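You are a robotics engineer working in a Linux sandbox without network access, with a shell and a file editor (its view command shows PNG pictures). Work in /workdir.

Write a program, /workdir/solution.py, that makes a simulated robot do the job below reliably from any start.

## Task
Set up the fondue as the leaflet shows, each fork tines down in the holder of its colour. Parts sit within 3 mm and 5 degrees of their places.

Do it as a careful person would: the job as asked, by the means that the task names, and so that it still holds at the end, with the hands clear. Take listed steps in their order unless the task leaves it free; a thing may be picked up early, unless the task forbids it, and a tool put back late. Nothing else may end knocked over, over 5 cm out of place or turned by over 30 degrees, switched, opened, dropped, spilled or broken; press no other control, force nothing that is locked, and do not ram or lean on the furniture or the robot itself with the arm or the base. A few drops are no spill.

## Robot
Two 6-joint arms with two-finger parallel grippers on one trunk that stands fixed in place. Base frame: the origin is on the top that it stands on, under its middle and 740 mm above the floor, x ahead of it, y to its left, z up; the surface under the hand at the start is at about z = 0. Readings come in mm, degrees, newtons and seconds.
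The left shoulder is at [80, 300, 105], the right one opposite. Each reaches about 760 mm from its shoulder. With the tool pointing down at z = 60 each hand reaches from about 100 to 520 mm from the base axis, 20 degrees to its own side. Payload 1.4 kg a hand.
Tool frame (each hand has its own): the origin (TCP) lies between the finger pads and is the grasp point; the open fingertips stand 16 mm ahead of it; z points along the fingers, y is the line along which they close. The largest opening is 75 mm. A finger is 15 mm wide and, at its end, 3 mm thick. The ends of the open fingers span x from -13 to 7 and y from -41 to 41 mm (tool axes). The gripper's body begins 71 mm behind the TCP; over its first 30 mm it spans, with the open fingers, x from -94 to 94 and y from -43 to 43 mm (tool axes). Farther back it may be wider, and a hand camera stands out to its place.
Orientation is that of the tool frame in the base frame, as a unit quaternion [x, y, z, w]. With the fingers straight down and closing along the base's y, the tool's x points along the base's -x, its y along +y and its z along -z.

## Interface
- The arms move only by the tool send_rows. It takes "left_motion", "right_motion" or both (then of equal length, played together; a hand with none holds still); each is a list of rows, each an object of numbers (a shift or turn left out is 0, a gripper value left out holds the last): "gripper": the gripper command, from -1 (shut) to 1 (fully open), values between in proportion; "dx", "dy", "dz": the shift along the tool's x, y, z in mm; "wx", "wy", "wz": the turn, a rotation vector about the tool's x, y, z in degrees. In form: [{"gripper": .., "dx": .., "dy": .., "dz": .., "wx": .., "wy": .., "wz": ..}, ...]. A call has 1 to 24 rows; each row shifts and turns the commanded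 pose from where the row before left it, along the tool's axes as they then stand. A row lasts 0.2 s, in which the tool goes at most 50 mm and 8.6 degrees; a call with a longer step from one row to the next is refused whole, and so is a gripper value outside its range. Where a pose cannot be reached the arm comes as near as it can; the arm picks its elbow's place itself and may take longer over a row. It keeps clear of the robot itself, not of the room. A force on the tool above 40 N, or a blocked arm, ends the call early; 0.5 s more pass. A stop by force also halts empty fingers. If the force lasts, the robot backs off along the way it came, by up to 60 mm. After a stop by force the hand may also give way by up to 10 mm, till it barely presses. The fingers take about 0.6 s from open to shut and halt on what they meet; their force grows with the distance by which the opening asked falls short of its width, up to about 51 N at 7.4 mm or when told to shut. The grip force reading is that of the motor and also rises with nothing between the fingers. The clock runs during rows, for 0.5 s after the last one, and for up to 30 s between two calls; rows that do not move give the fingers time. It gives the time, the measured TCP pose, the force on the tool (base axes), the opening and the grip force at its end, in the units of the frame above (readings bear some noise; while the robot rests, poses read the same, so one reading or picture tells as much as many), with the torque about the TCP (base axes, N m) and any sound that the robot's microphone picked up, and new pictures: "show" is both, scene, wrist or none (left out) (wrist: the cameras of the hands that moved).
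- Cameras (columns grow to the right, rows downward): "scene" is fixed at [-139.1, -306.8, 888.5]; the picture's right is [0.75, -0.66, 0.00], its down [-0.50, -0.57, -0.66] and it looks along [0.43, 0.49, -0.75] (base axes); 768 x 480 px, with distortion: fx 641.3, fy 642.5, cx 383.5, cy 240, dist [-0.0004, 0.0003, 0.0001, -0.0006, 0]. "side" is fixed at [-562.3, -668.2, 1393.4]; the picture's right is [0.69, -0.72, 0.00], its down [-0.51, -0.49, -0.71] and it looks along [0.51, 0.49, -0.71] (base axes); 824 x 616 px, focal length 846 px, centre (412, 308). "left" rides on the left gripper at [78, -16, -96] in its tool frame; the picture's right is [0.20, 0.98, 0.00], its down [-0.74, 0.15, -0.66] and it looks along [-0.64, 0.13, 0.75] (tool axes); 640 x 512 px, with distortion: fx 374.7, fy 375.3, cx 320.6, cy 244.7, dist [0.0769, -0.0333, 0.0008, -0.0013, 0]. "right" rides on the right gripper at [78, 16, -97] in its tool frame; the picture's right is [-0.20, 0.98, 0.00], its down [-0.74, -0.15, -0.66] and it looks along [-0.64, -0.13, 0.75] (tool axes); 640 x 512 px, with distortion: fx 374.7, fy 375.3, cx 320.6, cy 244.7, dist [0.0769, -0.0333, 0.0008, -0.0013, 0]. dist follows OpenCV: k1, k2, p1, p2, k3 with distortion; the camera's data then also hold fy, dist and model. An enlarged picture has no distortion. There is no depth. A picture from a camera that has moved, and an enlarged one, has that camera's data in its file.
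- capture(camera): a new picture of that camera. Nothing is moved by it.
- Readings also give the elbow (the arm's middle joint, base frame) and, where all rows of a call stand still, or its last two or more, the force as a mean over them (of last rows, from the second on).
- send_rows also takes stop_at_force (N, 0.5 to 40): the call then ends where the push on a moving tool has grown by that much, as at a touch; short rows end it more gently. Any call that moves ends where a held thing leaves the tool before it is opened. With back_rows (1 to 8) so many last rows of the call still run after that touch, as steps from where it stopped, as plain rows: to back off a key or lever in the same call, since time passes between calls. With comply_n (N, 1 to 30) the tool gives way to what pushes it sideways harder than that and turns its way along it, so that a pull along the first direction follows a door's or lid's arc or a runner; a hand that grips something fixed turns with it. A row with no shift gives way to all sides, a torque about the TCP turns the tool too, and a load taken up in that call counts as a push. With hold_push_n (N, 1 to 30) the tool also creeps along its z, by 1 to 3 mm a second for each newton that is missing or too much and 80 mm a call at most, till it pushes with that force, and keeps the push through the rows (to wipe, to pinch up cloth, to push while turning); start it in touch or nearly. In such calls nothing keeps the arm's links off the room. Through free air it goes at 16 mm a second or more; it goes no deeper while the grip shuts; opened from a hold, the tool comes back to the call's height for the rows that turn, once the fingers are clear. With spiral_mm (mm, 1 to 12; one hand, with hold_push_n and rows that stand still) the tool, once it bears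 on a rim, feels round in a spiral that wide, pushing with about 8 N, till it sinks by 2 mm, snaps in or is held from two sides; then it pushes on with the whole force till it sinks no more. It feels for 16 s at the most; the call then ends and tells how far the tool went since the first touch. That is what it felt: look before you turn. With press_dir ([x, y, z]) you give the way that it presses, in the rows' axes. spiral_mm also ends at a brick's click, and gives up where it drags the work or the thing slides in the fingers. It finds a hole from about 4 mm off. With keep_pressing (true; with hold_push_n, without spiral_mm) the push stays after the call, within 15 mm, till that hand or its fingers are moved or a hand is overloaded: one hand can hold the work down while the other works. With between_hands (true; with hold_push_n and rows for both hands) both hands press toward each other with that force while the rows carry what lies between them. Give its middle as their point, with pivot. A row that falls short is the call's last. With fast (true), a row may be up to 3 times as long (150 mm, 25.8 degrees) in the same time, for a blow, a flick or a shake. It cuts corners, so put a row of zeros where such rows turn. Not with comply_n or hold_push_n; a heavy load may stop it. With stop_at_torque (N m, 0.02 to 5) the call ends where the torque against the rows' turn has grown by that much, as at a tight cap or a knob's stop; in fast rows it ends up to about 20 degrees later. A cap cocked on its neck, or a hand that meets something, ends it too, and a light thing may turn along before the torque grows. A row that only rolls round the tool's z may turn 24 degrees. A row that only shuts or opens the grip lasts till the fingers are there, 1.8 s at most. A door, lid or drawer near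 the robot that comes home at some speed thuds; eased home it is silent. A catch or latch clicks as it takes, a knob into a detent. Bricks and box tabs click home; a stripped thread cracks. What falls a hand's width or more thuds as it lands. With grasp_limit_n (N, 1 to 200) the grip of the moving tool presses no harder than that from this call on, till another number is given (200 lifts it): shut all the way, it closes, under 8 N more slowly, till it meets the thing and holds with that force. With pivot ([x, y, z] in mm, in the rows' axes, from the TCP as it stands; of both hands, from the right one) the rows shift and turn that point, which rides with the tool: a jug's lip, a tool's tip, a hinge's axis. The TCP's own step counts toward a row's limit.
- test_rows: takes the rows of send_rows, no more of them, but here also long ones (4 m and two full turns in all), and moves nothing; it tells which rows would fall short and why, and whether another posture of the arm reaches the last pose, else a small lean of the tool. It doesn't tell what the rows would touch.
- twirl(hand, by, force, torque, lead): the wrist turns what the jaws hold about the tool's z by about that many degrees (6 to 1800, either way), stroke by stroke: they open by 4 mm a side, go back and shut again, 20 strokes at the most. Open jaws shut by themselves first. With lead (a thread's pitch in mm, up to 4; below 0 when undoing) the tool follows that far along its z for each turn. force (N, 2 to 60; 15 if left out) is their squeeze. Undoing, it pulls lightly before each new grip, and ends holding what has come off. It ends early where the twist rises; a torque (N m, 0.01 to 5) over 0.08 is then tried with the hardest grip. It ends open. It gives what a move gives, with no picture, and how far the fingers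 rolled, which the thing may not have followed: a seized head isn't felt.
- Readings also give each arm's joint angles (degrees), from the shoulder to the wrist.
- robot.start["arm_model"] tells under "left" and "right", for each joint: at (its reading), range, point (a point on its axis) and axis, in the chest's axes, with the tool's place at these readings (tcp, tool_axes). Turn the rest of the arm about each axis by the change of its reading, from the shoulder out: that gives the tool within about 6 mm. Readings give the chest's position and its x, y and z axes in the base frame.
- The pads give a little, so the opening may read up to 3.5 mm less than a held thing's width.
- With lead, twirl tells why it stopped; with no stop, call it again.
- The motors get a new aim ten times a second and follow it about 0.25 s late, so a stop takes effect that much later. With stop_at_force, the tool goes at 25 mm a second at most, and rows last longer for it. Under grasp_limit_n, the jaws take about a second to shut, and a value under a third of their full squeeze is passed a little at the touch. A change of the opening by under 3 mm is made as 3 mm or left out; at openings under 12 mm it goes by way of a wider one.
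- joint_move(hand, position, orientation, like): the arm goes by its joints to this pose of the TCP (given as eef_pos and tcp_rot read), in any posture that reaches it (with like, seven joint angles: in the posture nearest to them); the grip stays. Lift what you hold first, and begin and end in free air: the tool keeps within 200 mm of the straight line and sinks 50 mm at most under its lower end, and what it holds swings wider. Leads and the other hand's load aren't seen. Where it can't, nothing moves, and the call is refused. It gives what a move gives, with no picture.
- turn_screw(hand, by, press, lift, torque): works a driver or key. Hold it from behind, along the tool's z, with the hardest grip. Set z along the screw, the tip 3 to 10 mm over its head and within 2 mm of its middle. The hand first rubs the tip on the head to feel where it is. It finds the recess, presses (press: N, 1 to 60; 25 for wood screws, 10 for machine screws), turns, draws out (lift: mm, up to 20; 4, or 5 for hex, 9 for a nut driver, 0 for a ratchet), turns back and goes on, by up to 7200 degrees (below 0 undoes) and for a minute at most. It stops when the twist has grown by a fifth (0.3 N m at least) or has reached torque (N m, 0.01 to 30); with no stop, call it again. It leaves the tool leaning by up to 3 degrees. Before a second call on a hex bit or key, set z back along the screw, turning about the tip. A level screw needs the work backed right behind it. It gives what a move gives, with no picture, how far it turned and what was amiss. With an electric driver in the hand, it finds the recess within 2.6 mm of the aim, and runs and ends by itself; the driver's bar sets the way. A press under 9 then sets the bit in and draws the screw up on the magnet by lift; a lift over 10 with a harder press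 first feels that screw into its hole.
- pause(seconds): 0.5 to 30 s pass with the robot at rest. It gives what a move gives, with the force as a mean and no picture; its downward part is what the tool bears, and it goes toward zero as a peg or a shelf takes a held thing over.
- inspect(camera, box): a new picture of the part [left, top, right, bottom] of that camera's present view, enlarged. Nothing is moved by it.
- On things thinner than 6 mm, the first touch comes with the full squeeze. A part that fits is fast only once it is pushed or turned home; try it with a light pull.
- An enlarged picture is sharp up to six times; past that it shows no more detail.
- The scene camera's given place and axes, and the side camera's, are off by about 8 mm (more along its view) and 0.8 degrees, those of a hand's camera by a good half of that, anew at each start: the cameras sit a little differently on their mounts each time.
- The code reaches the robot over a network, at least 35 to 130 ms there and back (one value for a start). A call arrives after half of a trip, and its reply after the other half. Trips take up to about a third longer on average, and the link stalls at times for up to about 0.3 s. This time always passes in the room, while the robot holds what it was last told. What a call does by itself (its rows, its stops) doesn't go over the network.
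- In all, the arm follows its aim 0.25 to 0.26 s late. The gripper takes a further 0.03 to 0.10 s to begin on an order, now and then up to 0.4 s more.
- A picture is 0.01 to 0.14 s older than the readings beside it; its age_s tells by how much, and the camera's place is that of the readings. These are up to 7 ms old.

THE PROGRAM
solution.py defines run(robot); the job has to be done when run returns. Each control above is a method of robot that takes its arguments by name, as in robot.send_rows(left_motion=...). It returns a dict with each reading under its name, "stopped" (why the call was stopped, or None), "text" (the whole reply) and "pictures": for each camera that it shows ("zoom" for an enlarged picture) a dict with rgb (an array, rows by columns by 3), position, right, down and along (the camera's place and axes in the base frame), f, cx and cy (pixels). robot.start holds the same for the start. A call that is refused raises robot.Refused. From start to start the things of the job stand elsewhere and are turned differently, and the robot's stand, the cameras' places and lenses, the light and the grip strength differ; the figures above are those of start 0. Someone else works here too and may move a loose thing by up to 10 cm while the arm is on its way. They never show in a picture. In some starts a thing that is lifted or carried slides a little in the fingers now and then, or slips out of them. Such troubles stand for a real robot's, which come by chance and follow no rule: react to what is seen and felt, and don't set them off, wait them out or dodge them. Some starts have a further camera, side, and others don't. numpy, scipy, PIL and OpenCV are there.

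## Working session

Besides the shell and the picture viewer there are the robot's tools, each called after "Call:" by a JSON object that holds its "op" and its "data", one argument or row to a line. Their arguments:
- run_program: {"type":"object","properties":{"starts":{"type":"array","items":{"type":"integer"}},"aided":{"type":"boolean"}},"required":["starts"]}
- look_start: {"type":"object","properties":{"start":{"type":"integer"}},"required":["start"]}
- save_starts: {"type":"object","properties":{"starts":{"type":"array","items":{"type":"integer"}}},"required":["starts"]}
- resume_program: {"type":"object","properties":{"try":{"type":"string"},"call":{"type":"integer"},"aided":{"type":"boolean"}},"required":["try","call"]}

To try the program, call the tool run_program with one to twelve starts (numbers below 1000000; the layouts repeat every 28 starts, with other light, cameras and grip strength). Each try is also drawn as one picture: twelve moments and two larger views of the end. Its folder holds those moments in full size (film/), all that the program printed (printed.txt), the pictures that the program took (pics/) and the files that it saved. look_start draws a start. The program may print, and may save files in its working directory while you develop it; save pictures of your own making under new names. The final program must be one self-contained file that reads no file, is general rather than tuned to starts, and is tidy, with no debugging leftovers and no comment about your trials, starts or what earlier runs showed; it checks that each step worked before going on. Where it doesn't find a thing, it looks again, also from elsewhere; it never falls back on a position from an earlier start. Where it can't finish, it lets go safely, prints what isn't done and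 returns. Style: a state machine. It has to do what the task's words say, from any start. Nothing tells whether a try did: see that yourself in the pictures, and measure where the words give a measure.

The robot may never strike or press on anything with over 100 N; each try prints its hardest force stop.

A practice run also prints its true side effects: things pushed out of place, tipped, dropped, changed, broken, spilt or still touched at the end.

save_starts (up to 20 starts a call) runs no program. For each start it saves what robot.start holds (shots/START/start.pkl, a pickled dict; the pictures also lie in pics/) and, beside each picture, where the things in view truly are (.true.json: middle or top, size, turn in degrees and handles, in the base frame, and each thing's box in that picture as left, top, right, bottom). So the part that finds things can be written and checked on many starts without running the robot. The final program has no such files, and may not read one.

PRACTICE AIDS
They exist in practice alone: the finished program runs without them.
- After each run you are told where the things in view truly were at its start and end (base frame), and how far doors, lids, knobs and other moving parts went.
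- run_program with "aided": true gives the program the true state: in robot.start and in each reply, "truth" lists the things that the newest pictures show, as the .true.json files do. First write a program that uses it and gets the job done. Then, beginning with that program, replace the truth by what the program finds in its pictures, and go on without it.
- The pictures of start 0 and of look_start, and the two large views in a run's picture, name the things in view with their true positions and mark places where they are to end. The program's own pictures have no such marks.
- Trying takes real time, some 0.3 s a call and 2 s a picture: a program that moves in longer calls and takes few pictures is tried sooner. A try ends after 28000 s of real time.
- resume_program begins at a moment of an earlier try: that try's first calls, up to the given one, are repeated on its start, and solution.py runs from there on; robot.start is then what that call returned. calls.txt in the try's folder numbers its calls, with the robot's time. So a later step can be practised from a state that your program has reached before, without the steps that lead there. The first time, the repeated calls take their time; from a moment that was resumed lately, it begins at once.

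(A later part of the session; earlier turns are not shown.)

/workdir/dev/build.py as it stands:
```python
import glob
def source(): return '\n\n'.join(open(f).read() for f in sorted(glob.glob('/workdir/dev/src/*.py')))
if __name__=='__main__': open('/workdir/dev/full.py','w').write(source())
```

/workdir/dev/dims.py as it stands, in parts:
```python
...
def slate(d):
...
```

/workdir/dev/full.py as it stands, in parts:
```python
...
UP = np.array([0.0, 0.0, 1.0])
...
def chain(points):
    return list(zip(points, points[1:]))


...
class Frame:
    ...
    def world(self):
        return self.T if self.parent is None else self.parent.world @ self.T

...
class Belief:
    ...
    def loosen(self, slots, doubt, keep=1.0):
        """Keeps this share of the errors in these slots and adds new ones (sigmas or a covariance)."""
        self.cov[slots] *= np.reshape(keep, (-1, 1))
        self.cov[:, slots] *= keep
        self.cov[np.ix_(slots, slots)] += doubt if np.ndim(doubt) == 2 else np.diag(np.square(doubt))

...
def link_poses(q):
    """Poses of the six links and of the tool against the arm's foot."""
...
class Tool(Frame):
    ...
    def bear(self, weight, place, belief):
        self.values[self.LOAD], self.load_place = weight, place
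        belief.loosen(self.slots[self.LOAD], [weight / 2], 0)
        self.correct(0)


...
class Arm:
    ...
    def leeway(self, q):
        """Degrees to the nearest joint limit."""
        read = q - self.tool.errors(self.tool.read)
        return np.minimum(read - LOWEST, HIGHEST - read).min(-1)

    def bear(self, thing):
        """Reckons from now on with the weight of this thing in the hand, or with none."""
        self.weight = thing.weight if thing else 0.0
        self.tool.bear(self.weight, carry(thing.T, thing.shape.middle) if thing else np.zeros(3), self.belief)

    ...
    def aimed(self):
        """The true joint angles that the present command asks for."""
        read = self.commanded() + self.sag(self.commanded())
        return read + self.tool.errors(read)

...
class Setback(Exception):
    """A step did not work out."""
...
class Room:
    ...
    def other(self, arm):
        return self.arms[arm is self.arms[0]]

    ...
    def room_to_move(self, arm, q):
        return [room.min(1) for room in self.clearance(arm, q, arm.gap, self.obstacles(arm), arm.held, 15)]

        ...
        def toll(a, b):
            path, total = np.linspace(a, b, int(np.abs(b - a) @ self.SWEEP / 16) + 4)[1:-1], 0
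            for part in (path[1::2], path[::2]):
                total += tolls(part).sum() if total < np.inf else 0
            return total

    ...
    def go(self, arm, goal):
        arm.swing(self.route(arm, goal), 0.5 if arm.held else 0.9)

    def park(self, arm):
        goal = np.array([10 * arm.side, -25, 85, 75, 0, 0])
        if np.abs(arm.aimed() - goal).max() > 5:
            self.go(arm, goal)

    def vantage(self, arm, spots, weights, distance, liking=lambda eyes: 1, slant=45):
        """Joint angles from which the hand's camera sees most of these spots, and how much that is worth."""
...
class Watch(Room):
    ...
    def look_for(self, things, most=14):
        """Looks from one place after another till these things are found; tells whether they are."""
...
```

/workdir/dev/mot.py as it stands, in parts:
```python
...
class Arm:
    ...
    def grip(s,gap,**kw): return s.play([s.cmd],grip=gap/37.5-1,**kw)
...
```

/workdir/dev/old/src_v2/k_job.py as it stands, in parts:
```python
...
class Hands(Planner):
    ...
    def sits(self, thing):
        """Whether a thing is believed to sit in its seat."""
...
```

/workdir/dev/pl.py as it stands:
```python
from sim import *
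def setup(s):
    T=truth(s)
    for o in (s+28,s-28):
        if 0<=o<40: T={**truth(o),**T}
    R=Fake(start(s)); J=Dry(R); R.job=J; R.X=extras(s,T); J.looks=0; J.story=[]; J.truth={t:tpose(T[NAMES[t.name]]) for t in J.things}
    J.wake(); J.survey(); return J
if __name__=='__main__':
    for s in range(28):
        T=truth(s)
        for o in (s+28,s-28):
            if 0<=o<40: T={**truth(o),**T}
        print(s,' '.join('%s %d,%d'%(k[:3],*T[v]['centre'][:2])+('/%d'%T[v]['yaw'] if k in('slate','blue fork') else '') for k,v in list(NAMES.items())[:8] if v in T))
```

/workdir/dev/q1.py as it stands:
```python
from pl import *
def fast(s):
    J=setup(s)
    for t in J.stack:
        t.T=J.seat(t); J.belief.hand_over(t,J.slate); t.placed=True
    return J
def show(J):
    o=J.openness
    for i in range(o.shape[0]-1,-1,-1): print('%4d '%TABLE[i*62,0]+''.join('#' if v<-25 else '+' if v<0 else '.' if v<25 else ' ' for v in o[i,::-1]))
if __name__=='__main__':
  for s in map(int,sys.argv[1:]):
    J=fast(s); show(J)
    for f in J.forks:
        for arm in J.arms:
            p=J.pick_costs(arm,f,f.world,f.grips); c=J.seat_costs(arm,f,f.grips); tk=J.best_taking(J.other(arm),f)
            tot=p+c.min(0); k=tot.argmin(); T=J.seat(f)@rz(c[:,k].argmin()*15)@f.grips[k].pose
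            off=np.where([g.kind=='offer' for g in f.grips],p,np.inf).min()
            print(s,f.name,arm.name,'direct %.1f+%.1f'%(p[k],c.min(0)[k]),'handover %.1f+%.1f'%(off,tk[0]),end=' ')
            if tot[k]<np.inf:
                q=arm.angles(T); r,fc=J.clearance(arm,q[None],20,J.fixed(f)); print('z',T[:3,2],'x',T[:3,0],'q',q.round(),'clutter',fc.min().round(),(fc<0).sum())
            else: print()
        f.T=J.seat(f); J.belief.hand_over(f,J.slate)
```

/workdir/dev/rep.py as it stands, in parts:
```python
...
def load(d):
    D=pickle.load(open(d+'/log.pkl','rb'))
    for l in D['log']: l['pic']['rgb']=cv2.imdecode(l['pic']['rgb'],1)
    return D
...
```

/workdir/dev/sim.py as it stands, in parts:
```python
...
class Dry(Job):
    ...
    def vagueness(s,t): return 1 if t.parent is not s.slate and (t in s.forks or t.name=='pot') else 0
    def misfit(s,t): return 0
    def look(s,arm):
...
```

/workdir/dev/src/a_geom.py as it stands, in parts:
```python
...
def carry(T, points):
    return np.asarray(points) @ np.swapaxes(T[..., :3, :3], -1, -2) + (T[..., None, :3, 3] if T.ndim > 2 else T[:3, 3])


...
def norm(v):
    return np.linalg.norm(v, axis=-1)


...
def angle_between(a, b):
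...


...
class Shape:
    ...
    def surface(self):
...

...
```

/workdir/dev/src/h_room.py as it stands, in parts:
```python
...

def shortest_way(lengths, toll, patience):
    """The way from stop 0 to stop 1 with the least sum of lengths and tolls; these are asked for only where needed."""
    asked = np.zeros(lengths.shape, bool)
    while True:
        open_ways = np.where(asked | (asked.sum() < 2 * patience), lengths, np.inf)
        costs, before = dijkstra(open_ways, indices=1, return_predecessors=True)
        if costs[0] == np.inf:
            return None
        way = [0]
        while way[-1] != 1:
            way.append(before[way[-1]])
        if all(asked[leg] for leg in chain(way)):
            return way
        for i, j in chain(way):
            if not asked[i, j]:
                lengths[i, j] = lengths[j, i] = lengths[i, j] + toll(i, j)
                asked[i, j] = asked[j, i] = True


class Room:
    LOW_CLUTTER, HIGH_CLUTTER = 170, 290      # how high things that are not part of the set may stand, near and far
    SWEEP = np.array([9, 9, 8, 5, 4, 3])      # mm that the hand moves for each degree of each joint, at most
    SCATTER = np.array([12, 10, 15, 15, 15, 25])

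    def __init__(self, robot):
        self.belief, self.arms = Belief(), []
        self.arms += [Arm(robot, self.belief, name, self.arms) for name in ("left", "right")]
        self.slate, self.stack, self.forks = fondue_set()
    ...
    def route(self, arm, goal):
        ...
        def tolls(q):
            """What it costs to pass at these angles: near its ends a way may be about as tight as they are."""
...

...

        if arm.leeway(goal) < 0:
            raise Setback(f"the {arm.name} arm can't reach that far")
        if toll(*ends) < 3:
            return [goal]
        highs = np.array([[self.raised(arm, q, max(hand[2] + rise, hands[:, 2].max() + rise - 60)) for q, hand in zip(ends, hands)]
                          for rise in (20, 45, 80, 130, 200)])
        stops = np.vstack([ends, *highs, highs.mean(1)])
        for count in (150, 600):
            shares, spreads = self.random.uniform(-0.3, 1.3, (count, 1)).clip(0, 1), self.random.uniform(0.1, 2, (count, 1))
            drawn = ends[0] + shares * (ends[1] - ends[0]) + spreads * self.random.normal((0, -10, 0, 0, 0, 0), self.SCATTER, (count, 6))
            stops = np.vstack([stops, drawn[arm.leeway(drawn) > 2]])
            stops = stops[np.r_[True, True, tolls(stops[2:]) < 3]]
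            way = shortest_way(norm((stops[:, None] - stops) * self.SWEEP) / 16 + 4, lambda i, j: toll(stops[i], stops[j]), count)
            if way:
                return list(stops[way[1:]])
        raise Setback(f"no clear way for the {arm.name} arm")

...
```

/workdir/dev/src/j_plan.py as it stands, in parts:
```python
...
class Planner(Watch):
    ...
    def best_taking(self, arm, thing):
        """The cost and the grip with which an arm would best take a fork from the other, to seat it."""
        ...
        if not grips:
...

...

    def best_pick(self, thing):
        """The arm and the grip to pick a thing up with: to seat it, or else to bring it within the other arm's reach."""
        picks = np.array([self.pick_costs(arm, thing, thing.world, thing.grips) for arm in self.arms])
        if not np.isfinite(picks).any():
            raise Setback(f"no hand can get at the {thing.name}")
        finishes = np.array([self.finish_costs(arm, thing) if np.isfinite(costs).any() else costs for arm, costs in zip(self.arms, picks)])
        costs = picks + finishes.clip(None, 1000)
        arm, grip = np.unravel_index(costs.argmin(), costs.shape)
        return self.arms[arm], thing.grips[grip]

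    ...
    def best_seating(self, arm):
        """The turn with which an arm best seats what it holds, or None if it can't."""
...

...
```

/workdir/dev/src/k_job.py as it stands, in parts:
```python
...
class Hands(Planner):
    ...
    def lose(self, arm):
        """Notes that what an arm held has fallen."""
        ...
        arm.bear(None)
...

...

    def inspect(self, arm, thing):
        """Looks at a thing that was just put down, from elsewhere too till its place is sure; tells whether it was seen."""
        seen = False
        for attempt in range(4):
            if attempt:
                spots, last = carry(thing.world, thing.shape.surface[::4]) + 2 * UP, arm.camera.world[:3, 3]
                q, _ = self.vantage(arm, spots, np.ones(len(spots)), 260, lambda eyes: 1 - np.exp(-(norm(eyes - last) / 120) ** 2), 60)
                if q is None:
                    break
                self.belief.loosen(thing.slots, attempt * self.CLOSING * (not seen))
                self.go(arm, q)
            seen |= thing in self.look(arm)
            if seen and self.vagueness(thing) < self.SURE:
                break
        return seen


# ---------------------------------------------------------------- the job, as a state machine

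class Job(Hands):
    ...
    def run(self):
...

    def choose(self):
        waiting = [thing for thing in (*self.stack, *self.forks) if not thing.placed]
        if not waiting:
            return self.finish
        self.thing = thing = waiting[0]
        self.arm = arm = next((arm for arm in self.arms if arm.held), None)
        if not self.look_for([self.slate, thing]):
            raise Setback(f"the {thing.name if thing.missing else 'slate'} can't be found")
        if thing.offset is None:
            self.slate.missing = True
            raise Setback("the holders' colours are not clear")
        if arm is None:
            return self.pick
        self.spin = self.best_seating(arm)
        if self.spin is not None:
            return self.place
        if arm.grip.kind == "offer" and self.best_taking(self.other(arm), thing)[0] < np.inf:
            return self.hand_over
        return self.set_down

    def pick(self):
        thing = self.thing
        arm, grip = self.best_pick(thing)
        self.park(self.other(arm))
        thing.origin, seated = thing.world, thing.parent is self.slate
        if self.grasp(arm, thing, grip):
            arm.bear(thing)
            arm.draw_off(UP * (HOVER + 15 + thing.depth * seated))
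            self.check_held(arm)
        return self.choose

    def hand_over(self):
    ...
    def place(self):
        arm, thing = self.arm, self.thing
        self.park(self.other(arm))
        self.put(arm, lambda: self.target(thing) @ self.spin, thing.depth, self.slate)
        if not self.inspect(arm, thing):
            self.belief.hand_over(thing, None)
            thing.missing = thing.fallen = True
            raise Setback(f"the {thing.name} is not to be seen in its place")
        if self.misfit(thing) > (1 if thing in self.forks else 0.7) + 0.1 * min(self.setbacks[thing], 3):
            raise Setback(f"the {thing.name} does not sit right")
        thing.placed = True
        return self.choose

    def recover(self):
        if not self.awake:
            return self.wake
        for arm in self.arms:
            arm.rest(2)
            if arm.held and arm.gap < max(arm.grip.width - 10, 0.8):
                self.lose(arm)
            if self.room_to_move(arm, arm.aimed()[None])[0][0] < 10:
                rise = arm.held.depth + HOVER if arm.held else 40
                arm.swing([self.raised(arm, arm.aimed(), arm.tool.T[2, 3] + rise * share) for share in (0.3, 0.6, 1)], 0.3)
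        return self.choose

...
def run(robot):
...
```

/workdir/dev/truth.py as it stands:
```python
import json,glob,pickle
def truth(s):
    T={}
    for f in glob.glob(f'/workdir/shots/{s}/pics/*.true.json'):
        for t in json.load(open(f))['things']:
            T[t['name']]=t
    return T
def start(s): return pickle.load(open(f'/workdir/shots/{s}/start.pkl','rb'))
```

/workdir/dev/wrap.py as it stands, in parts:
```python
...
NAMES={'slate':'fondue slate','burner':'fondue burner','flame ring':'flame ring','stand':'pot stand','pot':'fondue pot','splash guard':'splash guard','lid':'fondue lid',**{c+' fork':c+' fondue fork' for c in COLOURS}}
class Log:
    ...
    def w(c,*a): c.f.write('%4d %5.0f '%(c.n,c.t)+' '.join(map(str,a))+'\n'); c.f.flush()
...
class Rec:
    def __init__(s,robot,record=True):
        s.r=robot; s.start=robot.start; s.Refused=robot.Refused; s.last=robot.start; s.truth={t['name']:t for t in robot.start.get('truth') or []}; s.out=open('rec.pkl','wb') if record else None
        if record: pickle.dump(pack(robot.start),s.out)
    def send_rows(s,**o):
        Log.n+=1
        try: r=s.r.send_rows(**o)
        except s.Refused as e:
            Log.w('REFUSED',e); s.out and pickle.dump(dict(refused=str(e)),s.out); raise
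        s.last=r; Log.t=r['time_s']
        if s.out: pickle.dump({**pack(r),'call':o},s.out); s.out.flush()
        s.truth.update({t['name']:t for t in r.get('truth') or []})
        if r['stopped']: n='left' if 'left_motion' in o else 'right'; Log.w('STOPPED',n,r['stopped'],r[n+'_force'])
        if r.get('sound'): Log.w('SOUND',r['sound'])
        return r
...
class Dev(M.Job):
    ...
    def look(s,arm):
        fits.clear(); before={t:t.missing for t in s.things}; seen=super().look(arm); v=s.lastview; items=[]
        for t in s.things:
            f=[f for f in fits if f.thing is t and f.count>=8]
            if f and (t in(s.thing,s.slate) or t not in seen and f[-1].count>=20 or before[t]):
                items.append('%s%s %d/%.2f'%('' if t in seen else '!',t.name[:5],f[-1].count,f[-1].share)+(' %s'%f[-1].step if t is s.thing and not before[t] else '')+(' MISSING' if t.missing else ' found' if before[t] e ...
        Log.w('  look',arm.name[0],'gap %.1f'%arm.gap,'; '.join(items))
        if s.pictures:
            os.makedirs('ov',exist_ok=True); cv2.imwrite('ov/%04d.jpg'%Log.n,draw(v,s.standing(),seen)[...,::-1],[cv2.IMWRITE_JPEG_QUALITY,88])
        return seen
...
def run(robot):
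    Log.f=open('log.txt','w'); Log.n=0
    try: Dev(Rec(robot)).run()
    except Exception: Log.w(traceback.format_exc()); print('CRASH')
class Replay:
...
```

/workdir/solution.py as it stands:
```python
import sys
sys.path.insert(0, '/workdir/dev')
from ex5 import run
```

```bash
cd /workdir/dev && python - <<'E'
p='src/k_job.py'; s=open(p).read()
a=s.index("    def inspect(self, arm, thing):"); b=s.index("# ---------------------------------------------------------------- the job")
s=s[:a]+'''    def verify(self, arm, thing, allowed):
        """Looks at a thing in its place, from elsewhere too till that is sure, and checks how it sits."""
        seen = thing.placed = False
        for attempt in range(4):
            if attempt:
                spots, last = carry(thing.world, thing.shape.surface[::4]) + 2 * UP, arm.camera.world[:3, 3]
                q, _ = self.vantage(arm, spots, np.ones(len(spots)), 260, lambda eyes: 1 - np.exp(-(norm(eyes - last) / 120) ** 2), 60)
                if q is None:
                    break
                self.belief.loosen(thing.slots, (attempt - 1) * self.CLOSING * (not seen))
                self.go(arm, q)
            seen |= thing in self.look(arm)
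            if seen and self.vagueness(thing) < self.SURE:
                break
        if not seen:
            self.belief.hand_over(thing, None)
            thing.missing = thing.fallen = True
            raise Setback(f"the {thing.name} is not to be seen in its place")
        if self.misfit(thing) > allowed:
            raise Setback(f"the {thing.name} does not sit right")
        thing.placed = True


'''+s[b:]
a=s.index("    def choose(self):"); b=s.index("    def pick(self):")
s=s[:a]+'''    def choose(self):
        due = next((thing for thing in (*self.stack, *self.forks) if not thing.placed), None)
        if due is None:
            return self.review
        in_the_way = [thing for thing in self.stack[self.stack.index(due):] if thing.parent is self.slate] if due in self.stack else []
        self.arm = arm = next((arm for arm in self.arms if arm.held), None)
        self.thing = thing = arm.held if arm else [due, *in_the_way][-1]
        if not self.look_for([self.slate, thing]):
            raise Setback(f"the {thing.name if thing.missing else 'slate'} can't be found")
        if thing.offset is None:
            self.slate.missing = True
            raise Setback("the holders' colours are not clear")
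        if arm is None:
            return self.pick
        self.spin = self.best_seating(arm) if thing is due else None
        if self.spin is not None:
            return self.place
        if arm.grip.kind == "offer" and self.best_taking(self.other(arm), thing)[0] < np.inf:
            return self.hand_over
        return self.set_down

'''+s[b:]
s=s.replace('''        arm, grip = self.best_pick(thing)
''','''        arm, grip = self.best_pick(thing, 3 * self.setbacks[thing])
''').replace('''        thing.origin, seated = thing.world, thing.parent is self.slate
''','''        thing.origin, thing.placed, seated = thing.world, False, thing.parent is self.slate
''')
a=s.index("        if not self.inspect(arm, thing):"); b=s.index("    def recover(self):")
s=s[:a]+'''        self.verify(arm, thing, (1 if thing in self.forks else 0.7) + 0.1 * min(self.setbacks[thing], 3))
        return self.choose

    def review(self):
        outer = [*self.stack[:1:-1], *self.forks]
        for thing in outer:
            self.belief.loosen(thing.slots, self.CLOSING)
        self.park(self.arms[1])
        for self.thing in outer:
            if self.vagueness(self.thing) > 2 * self.SURE or self.misfit(self.thing) > 1:
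                self.verify(self.arms[0], self.thing, 1 + 0.1 * min(self.setbacks[self.thing], 3))
        return self.finish

'''+s[b:]
s=s.replace('''                self.lose(arm)
            if self.room''','''                self.lose(arm)
            if arm.held:
                self.belief.hand_over(arm.held, arm.tool)
                arm.bear(arm.held)
            if self.room''')
open(p,'w').write(s)
p='src/j_plan.py'; s=open(p).read()
s=s.replace('''    def best_pick(self, thing):
        """The arm and the grip to pick a thing up with: to seat it, or else to bring it within the other arm's reach."""
''','''    def best_pick(self, thing, whim):
        """The arm and the grip (give or take a whim) to pick a thing up with: to seat it, or to bring it within the other arm's reach."""
''').replace("costs = picks + finishes.clip(None, 1000)","costs = picks + finishes.clip(None, 1000) + self.random.uniform(0, whim, picks.shape)")
open(p,'w').write(s)
p='wrap.py'; s=open(p).read()
s=s.replace('''        s.truth.update({t['name']:t for t in r.get('truth') or []})
''','''        for t in r.get('truth') or []:
            old=s.truth.get(t['name']); held=[a for a in s.job.arms if a.held and NAMES[a.held.name]==t['name']]
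            if not held and old and (norm(np.subtract(t['centre'],old['centre']))>1.9 or abs(t['tilt']-old['tilt'])>1.5): Log.w('   moved',t['name'],old['centre'],'->',t['centre'],'tilt',t['tilt'],'yaw',t['yaw'])
        s.truth.update({t['name']:t for t in r.get('truth') or []}); s.fresh={t['name'] for t in r.get('truth') or []}
''').replace('''    try: Dev(Rec(robot)).run()
''','''    R=Rec(robot)
    try: R.job=Dev(R); R.job.run()
''').replace('''        Log.w('  look',arm.name[0],'gap %.1f'%arm.gap,'; '.join(items))
''','''        t=s.thing; T=s.robot.truth
        if t and NAMES[t.name] in s.robot.fresh: items.append('err %s tilt %.1f/%s'%(carry(t.world,(0,0,78.5 if t in s.forks else t.shape.high[2]/2))-T[NAMES[t.name]]['centre'],angle_between(t.world[:3,2],UP),T[NAMES[t.name]]['tilt']))
        if 'fondue slate' in s.robot.fresh and s.slate in seen: items.append('serr %s'%(carry(s.slate.world,(0,0,34))-T['fondue slate']['centre']))
        Log.w('  look',arm.name[0],'gap %.1f'%arm.gap,'; '.join(items))
''').replace("s.out=open('rec.pkl'","s.fresh=set(); s.out=open('rec.pkl'")
open(p,'w').write(s)
E
python build.py; (python sim.py 0 2 4 5 6 8 9 10 12 13 | uniq > /tmp/a.txt &  python sim.py 14 15 16 17 19 20 21 22 24 27 | uniq > /tmp/b.txt; wait); cat /tmp/a.txt /tmp/b.txt | grep -v "is set up" | sed "s/'mill': ([0-9]*, 'r1'[^)]*)//"; grep -c "is set up" /tmp/a.txt /tmp/b.txt; python - <<'E'
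import pickle
f=open('/workdir/runs/009_start0/rec.pkl','rb'); r=pickle.load(f); print(r['truth'][0]); 
E
```

```text
0 bur:L20 fla:L19 sta:L19 pot:L50 w9/395 spl:R29 (199,139) spl:L30 lid:L29 blu:R23 w7/263 yel:R12 w8/257 gre:R23 w8/356 whi:R20 >:L78 w8/280 | 211 1556 115 24s route 9 max 1 [(1, 27), (2, 18), (3, 1)] {'rest': (8, 'l0', [-35, 50, 62, 20, 15, 21], 'pot', ['grasp', 'settle', 'slide'])}
2 bur:L40 fla:L19 sta:L19 pot:R50 w7/264 spl:R29 (279,39) spl:L29 lid:L40 blu:R20 >:L102 w8/325 yel:L23 w7/296 gre:R20 >:L50 w8/346 whi:L10 w6/369 | 234 1846 119 43s route 26 max 3 [(1, 21), (2, 26), (3, 3)] {'rest': (14, 'r0', [32, 49, 59, 51, 47, 71], 'pot', ['grasp'])}
4 bur:L20 fla:L19 sta:L19 pot:L50 w8/333 spl:R19 (199,-40) spl:L30 lid:L40 blu:R12 w8/248 yel:L23 w9/325 gre:R20 >:L68 w8/323 whi:L20 (244,-139) whi:R1 w8/369 | 237 1820 123 30s route 17 max 3 [(1, 27), (2, 24), (3, 1), (4, 1)] {'rest': (13, 'l0', [-60, 41, 77, 25, 14, 18], 'lid', ['grasp', 'settle', 'slide'])}
5 bur:L10 fla:L19 sta:L19 pot:R40 w5/263 spl:R40 lid:L29 blu:R26 w7/339 yel:L23 w6/400 gre:R20 >:L63 w8/365 whi:L20 w7/350 | 203 1586 105 28s route 17 max 2 [(1, 20), (2, 20), (3, 3)] {'leafF': (1, 'l0', [19, 26, 84, 50, 3, 9], 'stand', ['draw_off', 'slide'])}
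Setback in pick: no clear way for the left arm
6 bur:L20 fla:L40 sta:L19 pot:R50 w7/268 spl:R40 (200,79) spl:L30 lid:L29 blu:L23 w6/338 yel:L23 yel:L23 yel:L23 yel:L15 w7/344 gre:L20 w8/414 whi:L23 w8/315 | 221 1781 107 136s route 121 max 21 [(1, 13), (2, 25), (3, 5)] {}
8 bur:L19 fla:L19 sta:L19 pot:L40 w8/332 spl:R19 (199,19) spl:L30 lid:L40 blu:R28 w6/302 yel:R26 w2/278 gre:R28 w7/250 whi:R15 w5/303 | 216 1709 110 28s route 15 max 5 [(1, 26), (2, 22)] {}
9 bur:L20 fla:L19 sta:L29 pot:L50 w9/344 spl:R19 (219,19) spl:L30 lid:L40 blu:R12 w6/310 yel:L23 w9/348 gre:R20 >:L58 w7/318 whi:L20 (224,160) whi:R16 w7/403 | 234 1710 121 26s route 14 max 2 [(1, 23), (2, 24), (3, 1), (4, 1)] {}
10 bur:L29 fla:L29 sta:L50 pot:L40 w7/412 spl:L40 lid:L40 blu:L15 w9/335 yel:L15 w6/326 gre:L23 w6/290 whi:L10 w1/372 | 206 1676 103 78s route 69 max 15 [(1, 17), (2, 20), (3, 8)] {'leafF': (8, 'l0', [2, 27, 71, 45, -4, -21], 'pot', ['put', 'go', 'swing'])}
12 bur:L20 fla:L19 sta:L19 pot:L50 w8/275 spl:R19 (199,-40) spl:L30 lid:L40 blu:R26 w4/229 yel:R28 w4/256 gre:R32 w5/263 whi:R23 w7/294 | 222 1817 114 26s route 12 max 4 [(1, 35), (2, 18), (3, 1)] {'rest': (14, 'l0', [-37, 47, 66, 17, 13, 19], 'pot', ['grasp'])}
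13 bur:L19 fla:L19 sta:L19 pot:L40 w8/318 spl:R19 (199,139) spl:L30 lid:L40 blu:R26 w7/313 yel:R28 w6/315 gre:R32 w8/268 whi:R10 >:L62 w9/282 | 233 1910 116 31s route 17 max 4 [(1, 27), (2, 25), (3, 1)] {}
14 bur:L19 fla:L19 sta:L19 pot:L40 w9/342 spl:R19 (199,19) spl:L30 lid:L40 blu:R26 w6/310 yel:L23 w8/356 gre:R20 >:L87 w6/324 whi:R20 >:L79 w8/318 | 232 1755 119 49s route 30 max 6 [(1, 23), (2, 23), (3, 3)] {}
15 bur:L10 fla:L20 sta:L29 pot:L50 w9/344 spl:R29 (220,139) spl:L30 lid:L40 blu:R11 w8/280 yel:R11 w9/278 gre:R11 w9/325 whi:R11 w9/326 | 205 1518 107 29s route 15 max 2 [(1, 20), (2, 18), (3, 3)] {'rest': (7, 'l0', [-35, 50, 62, 20, 15, 21], 'pot', ['grasp', 'settle', 'slide'])}
16 bur:L20 fla:L20 sta:L19 pot:L50 w8/411 spl:R19 (199,0) spl:L30 lid:L40 blu:R15 w7/303 yel:R15 w7/354 gre:R23 w9/325 whi:R15 w8/381 | 205 1513 107 27s route 15 max 3 [(1, 21), (2, 19), (3, 3)] {'leafF': (9, 'l0', [-36, 51, 58, 29, -31, -38], 'pot', ['grasp', 'settle', 'slide']), 'rest': (11, 'l0', [-36, 51, 59, 29, -31, -38], 'pot', ['grasp'])}
17 bur:L19 fla:L19 sta:L29 pot:L50 w9/375 spl:R19 (219,0) spl:L30 lid:L40 blu:R28 w6/310 yel:R15 w8/285 gre:R23 w8/267 whi:R20 >:L75 w8/353 | 221 1691 113 32s route 19 max 5 [(1, 22), (2, 22), (3, 2)] {'rest': (8, 'l0', [-35, 50, 62, 20, 15, 21], 'pot', ['grasp'])}
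19 bur:L20 fla:L19 sta:L19 pot:L40 w9/400 spl:R19 (199,119) spl:L30 lid:L29 blu:R26 w7/296 yel:L23 w7/293 gre:R20 >:L74 w7/305 whi:R20 >:L84 w7/289 | 241 1858 121 35s route 22 max 4 [(1, 29), (2, 23), (3, 1)] {}
20 bur:L19 fla:L40 sta:L19 pot:L40 w8/333 spl:R19 (199,119) spl:L30 lid:L40 blu:R26 w6/296 yel:R15 w7/315 gre:R11 w8/288 whi:R15 w8/352 | 215 1688 109 32s route 18 max 4 [(1, 27), (2, 18), (3, 2)] {}
21 bur:L19 fla:L29 sta:L19 pot:R50 w8/324 spl:R19 (219,-60) spl:L30 lid:L40 blu:R11 w8/357 yel:R23 w8/312 gre:R20 >:L71 w9/366 whi:L20 w8/361 | 227 1736 116 41s route 27 max 4 [(1, 26), (2, 18), (3, 5), (4, 1)] {}
22 bur:L20 fla:L10 sta:L19 pot:R50 w8/278 spl:R40 lid:L40 blu:R15 w8/342 yel:L23 w7/352 gre:L20 w7/378 whi:L20 w7/357 | 195 1512 99 54s route 42 max 13 [(1, 18), (2, 22), (3, 2)] {}
24 bur:L19 fla:L19 sta:L19 pot:R50 w5/372 spl:R9 (199,79) spl:L30 lid:L40 blu:R20 >:L61 w9/325 yel:R20 >:L75 w3/309 gre:R11 w7/242 whi:R15 w9/276 | 238 1892 119 40s route 26 max 2 [(1, 20), (2, 24), (3, 6)] {}
27 bur:L19 fla:L10 sta:L19 pot:L50 w9/410 spl:R29 (200,59) spl:L30 lid:L40 blu:R12 w9/210 yel:L23 w8/283 gre:R20 >:L67 w8/321 whi:L20 (210,110) whi:R10 w9/399 | 234 1755 120 35s route 19 max 3 [(1, 22), (2, 24), (3, 2)] {}
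/tmp/a.txt:10
/tmp/b.txt:10
{'name': 'fondue slate', 'centre': [423.0, 213.0, 34.0], 'size': [210.0, 160.0, 68.0], 'yaw': -94.0, 'tilt': 0, 'foot_top_z': [0.0, 68.0]}
```

```bash
cd /workdir/dev && cat > q3.py <<'E'
from q1 import *
s=int(sys.argv[1]); J=fast(s)
old=J.route
def rt(arm,goal):
    t=time.time()
    try: r=old(arm,goal)
    except Setback as e: r=[]
    if time.time()-t>3 or not r:
        ends=np.array([arm.aimed(),goal]); print(J.thing.name,arm.name,'%.0fs'%(time.time()-t),len(r),ends.round(),np.array(J.room_to_move(arm,ends)).round(),link_poses(ends)[6][:,:3,3].round()+arm.foot.world[:3,3],arm.leeway(ends))
    return r or old(arm,goal)
J.route=rt
st=J.choose
while st:
    try: st=st()
    except Setback as e: print(e); J.setbacks[J.thing]+=1; st=J.recover
print(J.story)
E
python q3.py 6 & python q3.py 22; wait
```

```text
blue fork right 4s 2 [[ 26.  38.  72.  76. -15. 112.]
 [ 49.  24.  89.  -7. -22.  -6.]] [[33. 24.]
 [12. 36.]] [[409.  -36.   65.8]
 [405.  178.  198.8]] [ 5.68 59.63]
yellow fork left 3s 3 [[-50. -12. 127.  10.   4.  72.]
 [-11.   4.  77.  73.   6.  12.]] [[12. 24.]
 [81. 55.]] [[341.    8.  158.8]
 [390.  227.  228.8]] [45.51 15.25]
green fork left 4s 2 [[-49.  50.  49.  66. -14.  38.]
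 [ 25. -21. 151. -40.  74.   0.]] [[33. 19.]
 [34. 33.]] [[438.  -29.   63.8]
 [374.  269.  194.8]] [20.06 14.56]
white fork left 22s 0 [[ 33.  -2. 161. -69.  82.   0.]
 [-56.  38.  70.  59. -16.  30.]] [[-11.  26.]
 [  4. 116.]] [[362.  300.  118.8]
 [367.  -33.   59.8]] [ 5.95 29.5 ]
white fork left 3s 2 [[-56.  39.  68.  60. -16.  30.]
 [ 31. -33. 157. -34.  65.   0.]] [[ 33.  24.]
 [105.  21.]] [[367.  -35.   63.8]
 [359.  302.  194.8]] [28.   18.15]
The fondue is set up.
['blu:R15', 'w8/289', 'yel:R20', '>:L54', 'w9/375', 'gre:L20', 'w8/385', 'whi:L20', 'w7/296']
blue fork left 3s 2 [[ 87. -11. 107.  80.  46. -74.]
 [-53.  56.  43.  74. -22.  50.]] [[35. 27.]
 [34. 10.]] [[219.  511.  238.8]
 [429.  -37.   60.8]] [ 7.53 13.33]
yellow fork left 17s 0 [[ 28.  -1. 130.   6.  69.  43.]
 [-59.  39.  72.  64. -22.  44.]] [[20. 27.]
 [38. 21.]] [[423.  328.  122.8]
 [359.  -18.   60.8]] [18.66 24.71]
yellow fork left 3s 3 [[-59.  39.  70.  65. -22.  44.]
 [ 21. -26. 136.   4.  50.  19.]] [[33. 24.]
 [19. 75.]] [[358.  -20.   64.8]
 [396.  300.  198.8]] [23.3  38.35]
The fondue is set up.
['blu:L23', 'w8/323', 'yel:L23', 'w7/388', 'gre:R20', '>:L89', 'w6/326', 'whi:L23', 'w7/330']
```

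```bash
cd /workdir/dev && cat > q4.py <<'E'
from q1 import *
import full
s=int(sys.argv[1]); J=fast(s)
sw=full.shortest_way
def dbg(L,toll,p):
    log=[]
    def t(i,j): v=toll(i,j); log.append((i,j,v)); return v
    r=sw(L,t,p)
    if r is None or len(log)>100:
        a=np.array(log); print(len(L),'asked',len(a),r,[(k,int(m.sum()),int(np.isfinite(a[m,2]).sum()),np.sort(a[m,2])[:3].round()) for k,m in (('s',(a[:,:2]==0).any(1)),('g',(a[:,:2]==1).any(1)),('mid',(a[:,:2]>1).all(1)))])
    return r
full.shortest_way=dbg
st=J.choose
while st:
    try: st=st()
    except Setback as e: print(e); J.setbacks[J.thing]+=1; st=J.recover
E
python q4.py 6 > /tmp/a.txt & python q4.py 22; wait; cat /tmp/a.txt
```

```text
68 asked 150 [0, np.int32(62), np.int32(1)] [('s', 36, 32, array([0., 0., 0.])), ('g', 36, 27, array([0., 0., 0.])), ('mid', 79, 64, array([256., 461., 476.]))]
89 asked 150 [0, np.int32(6), np.int32(36), np.int32(1)] [('s', 51, 39, array([0., 0., 0.])), ('g', 51, 11, array([0., 0., 0.])), ('mid', 49, 26, array([116., 309., 641.]))]
86 asked 131 [0, np.int32(11), np.int32(1)] [('s', 39, 37, array([0., 0., 0.])), ('g', 39, 38, array([0., 0., 0.])), ('mid', 54, 52, array([131., 241., 305.]))]
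75 asked 150 [0, np.int32(10), np.int32(1)] [('s', 42, 18, array([0., 0., 0.])), ('g', 42, 27, array([0., 0., 0.])), ('mid', 67, 1, array([44409.,    inf,    inf]))]
65 asked 150 None [('s', 42, 15, array([0., 0., 0.])), ('g', 42, 26, array([0., 0., 0.])), ('mid', 67, 0, array([inf, inf, inf]))]
244 asked 600 None [('s', 102, 39, array([0., 0., 0.])), ('g', 102, 61, array([0., 0., 0.])), ('mid', 397, 0, array([inf, inf, inf]))]
no clear way for the left arm
59 asked 150 [0, np.int32(46), np.int32(1)] [('s', 43, 17, array([0., 0., 0.])), ('g', 43, 28, array([0., 0., 0.])), ('mid', 65, 4, array([   0.,  160., 2677.]))]
72 asked 150 [0, np.int32(17), np.int32(29), np.int32(1)] [('s', 39, 25, array([0., 0., 0.])), ('g', 39, 17, array([0., 0., 0.])), ('mid', 73, 5, array([ 4.,  6., 32.]))]
The fondue is set up.
78 asked 150 [0, np.int32(41), np.int32(1)] [('s', 49, 41, array([0., 0., 0.])), ('g', 49, 13, array([0., 0., 0.])), ('mid', 53, 0, array([inf, inf, inf]))]
63 asked 103 [0, np.int32(50), np.int32(1)] [('s', 36, 18, array([0., 0., 0.])), ('g', 36, 28, array([0., 0., 0.])), ('mid', 32, 4, array([ 1386.,  1483., 15424.]))]
64 asked 150 None [('s', 44, 13, array([0., 0., 0.])), ('g', 44, 24, array([0., 0., 0.])), ('mid', 63, 2, array([ 0.,  1., inf]))]
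256 asked 600 None [('s', 139, 42, array([0., 0., 0.])), ('g', 139, 71, array([0., 0., 0.])), ('mid', 323, 0, array([inf, inf, inf]))]
no clear way for the left arm
73 asked 151 None [('s', 43, 10, array([0., 0., 0.])), ('g', 43, 24, array([0., 0., 0.])), ('mid', 66, 1, array([ 0., inf, inf]))]
273 asked 600 None [('s', 129, 41, array([0., 0., 0.])), ('g', 129, 65, array([0., 0., 0.])), ('mid', 343, 0, array([inf, inf, inf]))]
no clear way for the left arm
75 asked 151 None [('s', 45, 13, array([0., 0., 0.])), ('g', 45, 25, array([0., 0., 0.])), ('mid', 62, 1, array([42., inf, inf]))]
295 asked 600 None [('s', 148, 47, array([0., 0., 0.])), ('g', 148, 72, array([0., 0., 0.])), ('mid', 305, 2, array([ 0., 66., inf]))]
no clear way for the left arm
64 asked 150 [0, np.int32(33), np.int32(1)] [('s', 42, 13, array([0., 0., 0.])), ('g', 42, 19, array([0., 0., 0.])), ('mid', 67, 1, array([ 0., inf, inf]))]
81 asked 150 [0, np.int32(77), np.int32(29), np.int32(1)] [('s', 50, 19, array([0., 0., 0.])), ('g', 50, 21, array([0., 0., 0.])), ('mid', 51, 1, array([ 0., inf, inf]))]
112 asked 150 [0, np.int32(7), np.int32(1)] [('s', 47, 41, array([0., 0., 0.])), ('g', 47, 10, array([0., 0., 0.])), ('mid', 57, 1, array([123.,  inf,  inf]))]
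The fondue is set up.
```

```bash
cd /workdir/dev && python - <<'E'
p='src/h_room.py'; s=open(p).read()
a=s.index("def shortest_way("); b=s.index("class Room:")
s=s[:a]+'''def shortest_way(lengths, risks, toll, patience):
    """A way from stop 0 to stop 1 with a small sum of lengths and tolls. The more tolls were asked, the more risks are shunned."""
    costs = np.full(lengths.shape, np.nan)
    while True:
        asked = np.isfinite(costs).sum() / 4 + np.isinf(costs).sum() / 2
        hopes = np.where(np.isnan(costs), lengths * (1 + asked * risks) if asked < patience else np.inf, costs)
        totals, before = dijkstra(hopes, indices=1, return_predecessors=True)
        if totals[0] == np.inf:
            return None
        way = [0]
        while way[-1] != 1:
            way.append(before[way[-1]])
        untried = [leg for leg in chain(way) if np.isnan(costs[leg])]
        if not untried:
            return way
        i, j = max(untried, key=lambda leg: hopes[leg])
        costs[i, j] = costs[j, i] = lengths[i, j] + toll(i, j)


'''+s[b:]
s=s.replace('''            way = shortest_way(norm((stops[:, None] - stops) * self.SWEEP) / 16 + 4, lambda i, j: toll(stops[i], stops[j]), count)
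''','''            low = np.exp(-link_poses((stops[:, None] + stops) / 2)[6][..., 2, 3] / 70)
            way = shortest_way(norm((stops[:, None] - stops) * self.SWEEP) / 16 + 4, 0.1 * low, lambda i, j: toll(stops[i], stops[j]), count)
''').replace("self.random.normal((0, -10, 0, 0, 0, 0), self.SCATTER","self.random.normal((0, -15, 0, 0, 0, 0), self.SCATTER").replace("for count in (150, 600):","for count in (120, 300):")
open(p,'w').write(s)
p='q4.py'; s=open(p).read()
s=s.replace("dbg(L,toll,p)","dbg(L,k,toll,p)").replace("sw(L,t,p)","sw(L,k,t,p)").replace("len(log)>100","len(log)>60").replace("len(a),r,","len(a),r and len(r),r and round(sum(v for i,j,v in log if (i,j) in chain(r) or (j,i) in chain(r))),"); open(p,'w').write(s)
E
python build.py; time (python q4.py 6 > /tmp/a.txt & python q4.py 22; wait); cat /tmp/a.txt
```

```text
95 asked 63 4 0 [('s', 16, 15, array([0., 0., 0.])), ('g', 34, 9, array([   0.,  842., 2000.])), ('mid', 14, 12, array([  0.,  77., 169.]))]
The fondue is set up.
The fondue is set up.
real	0m15.276s
user	0m26.962s
sys	0m0.115s
```

```bash
cd /workdir && printf "import sys\nsys.path.insert(0, '/workdir/dev')\nfrom wrap import run\n" > solution.py && cd dev && cp -r src old/src_v4 && (nohup nice -n 19 python sim.py $(seq 0 27) > /tmp/dry.txt 2>&1 &)
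```

```text
(no output)
```

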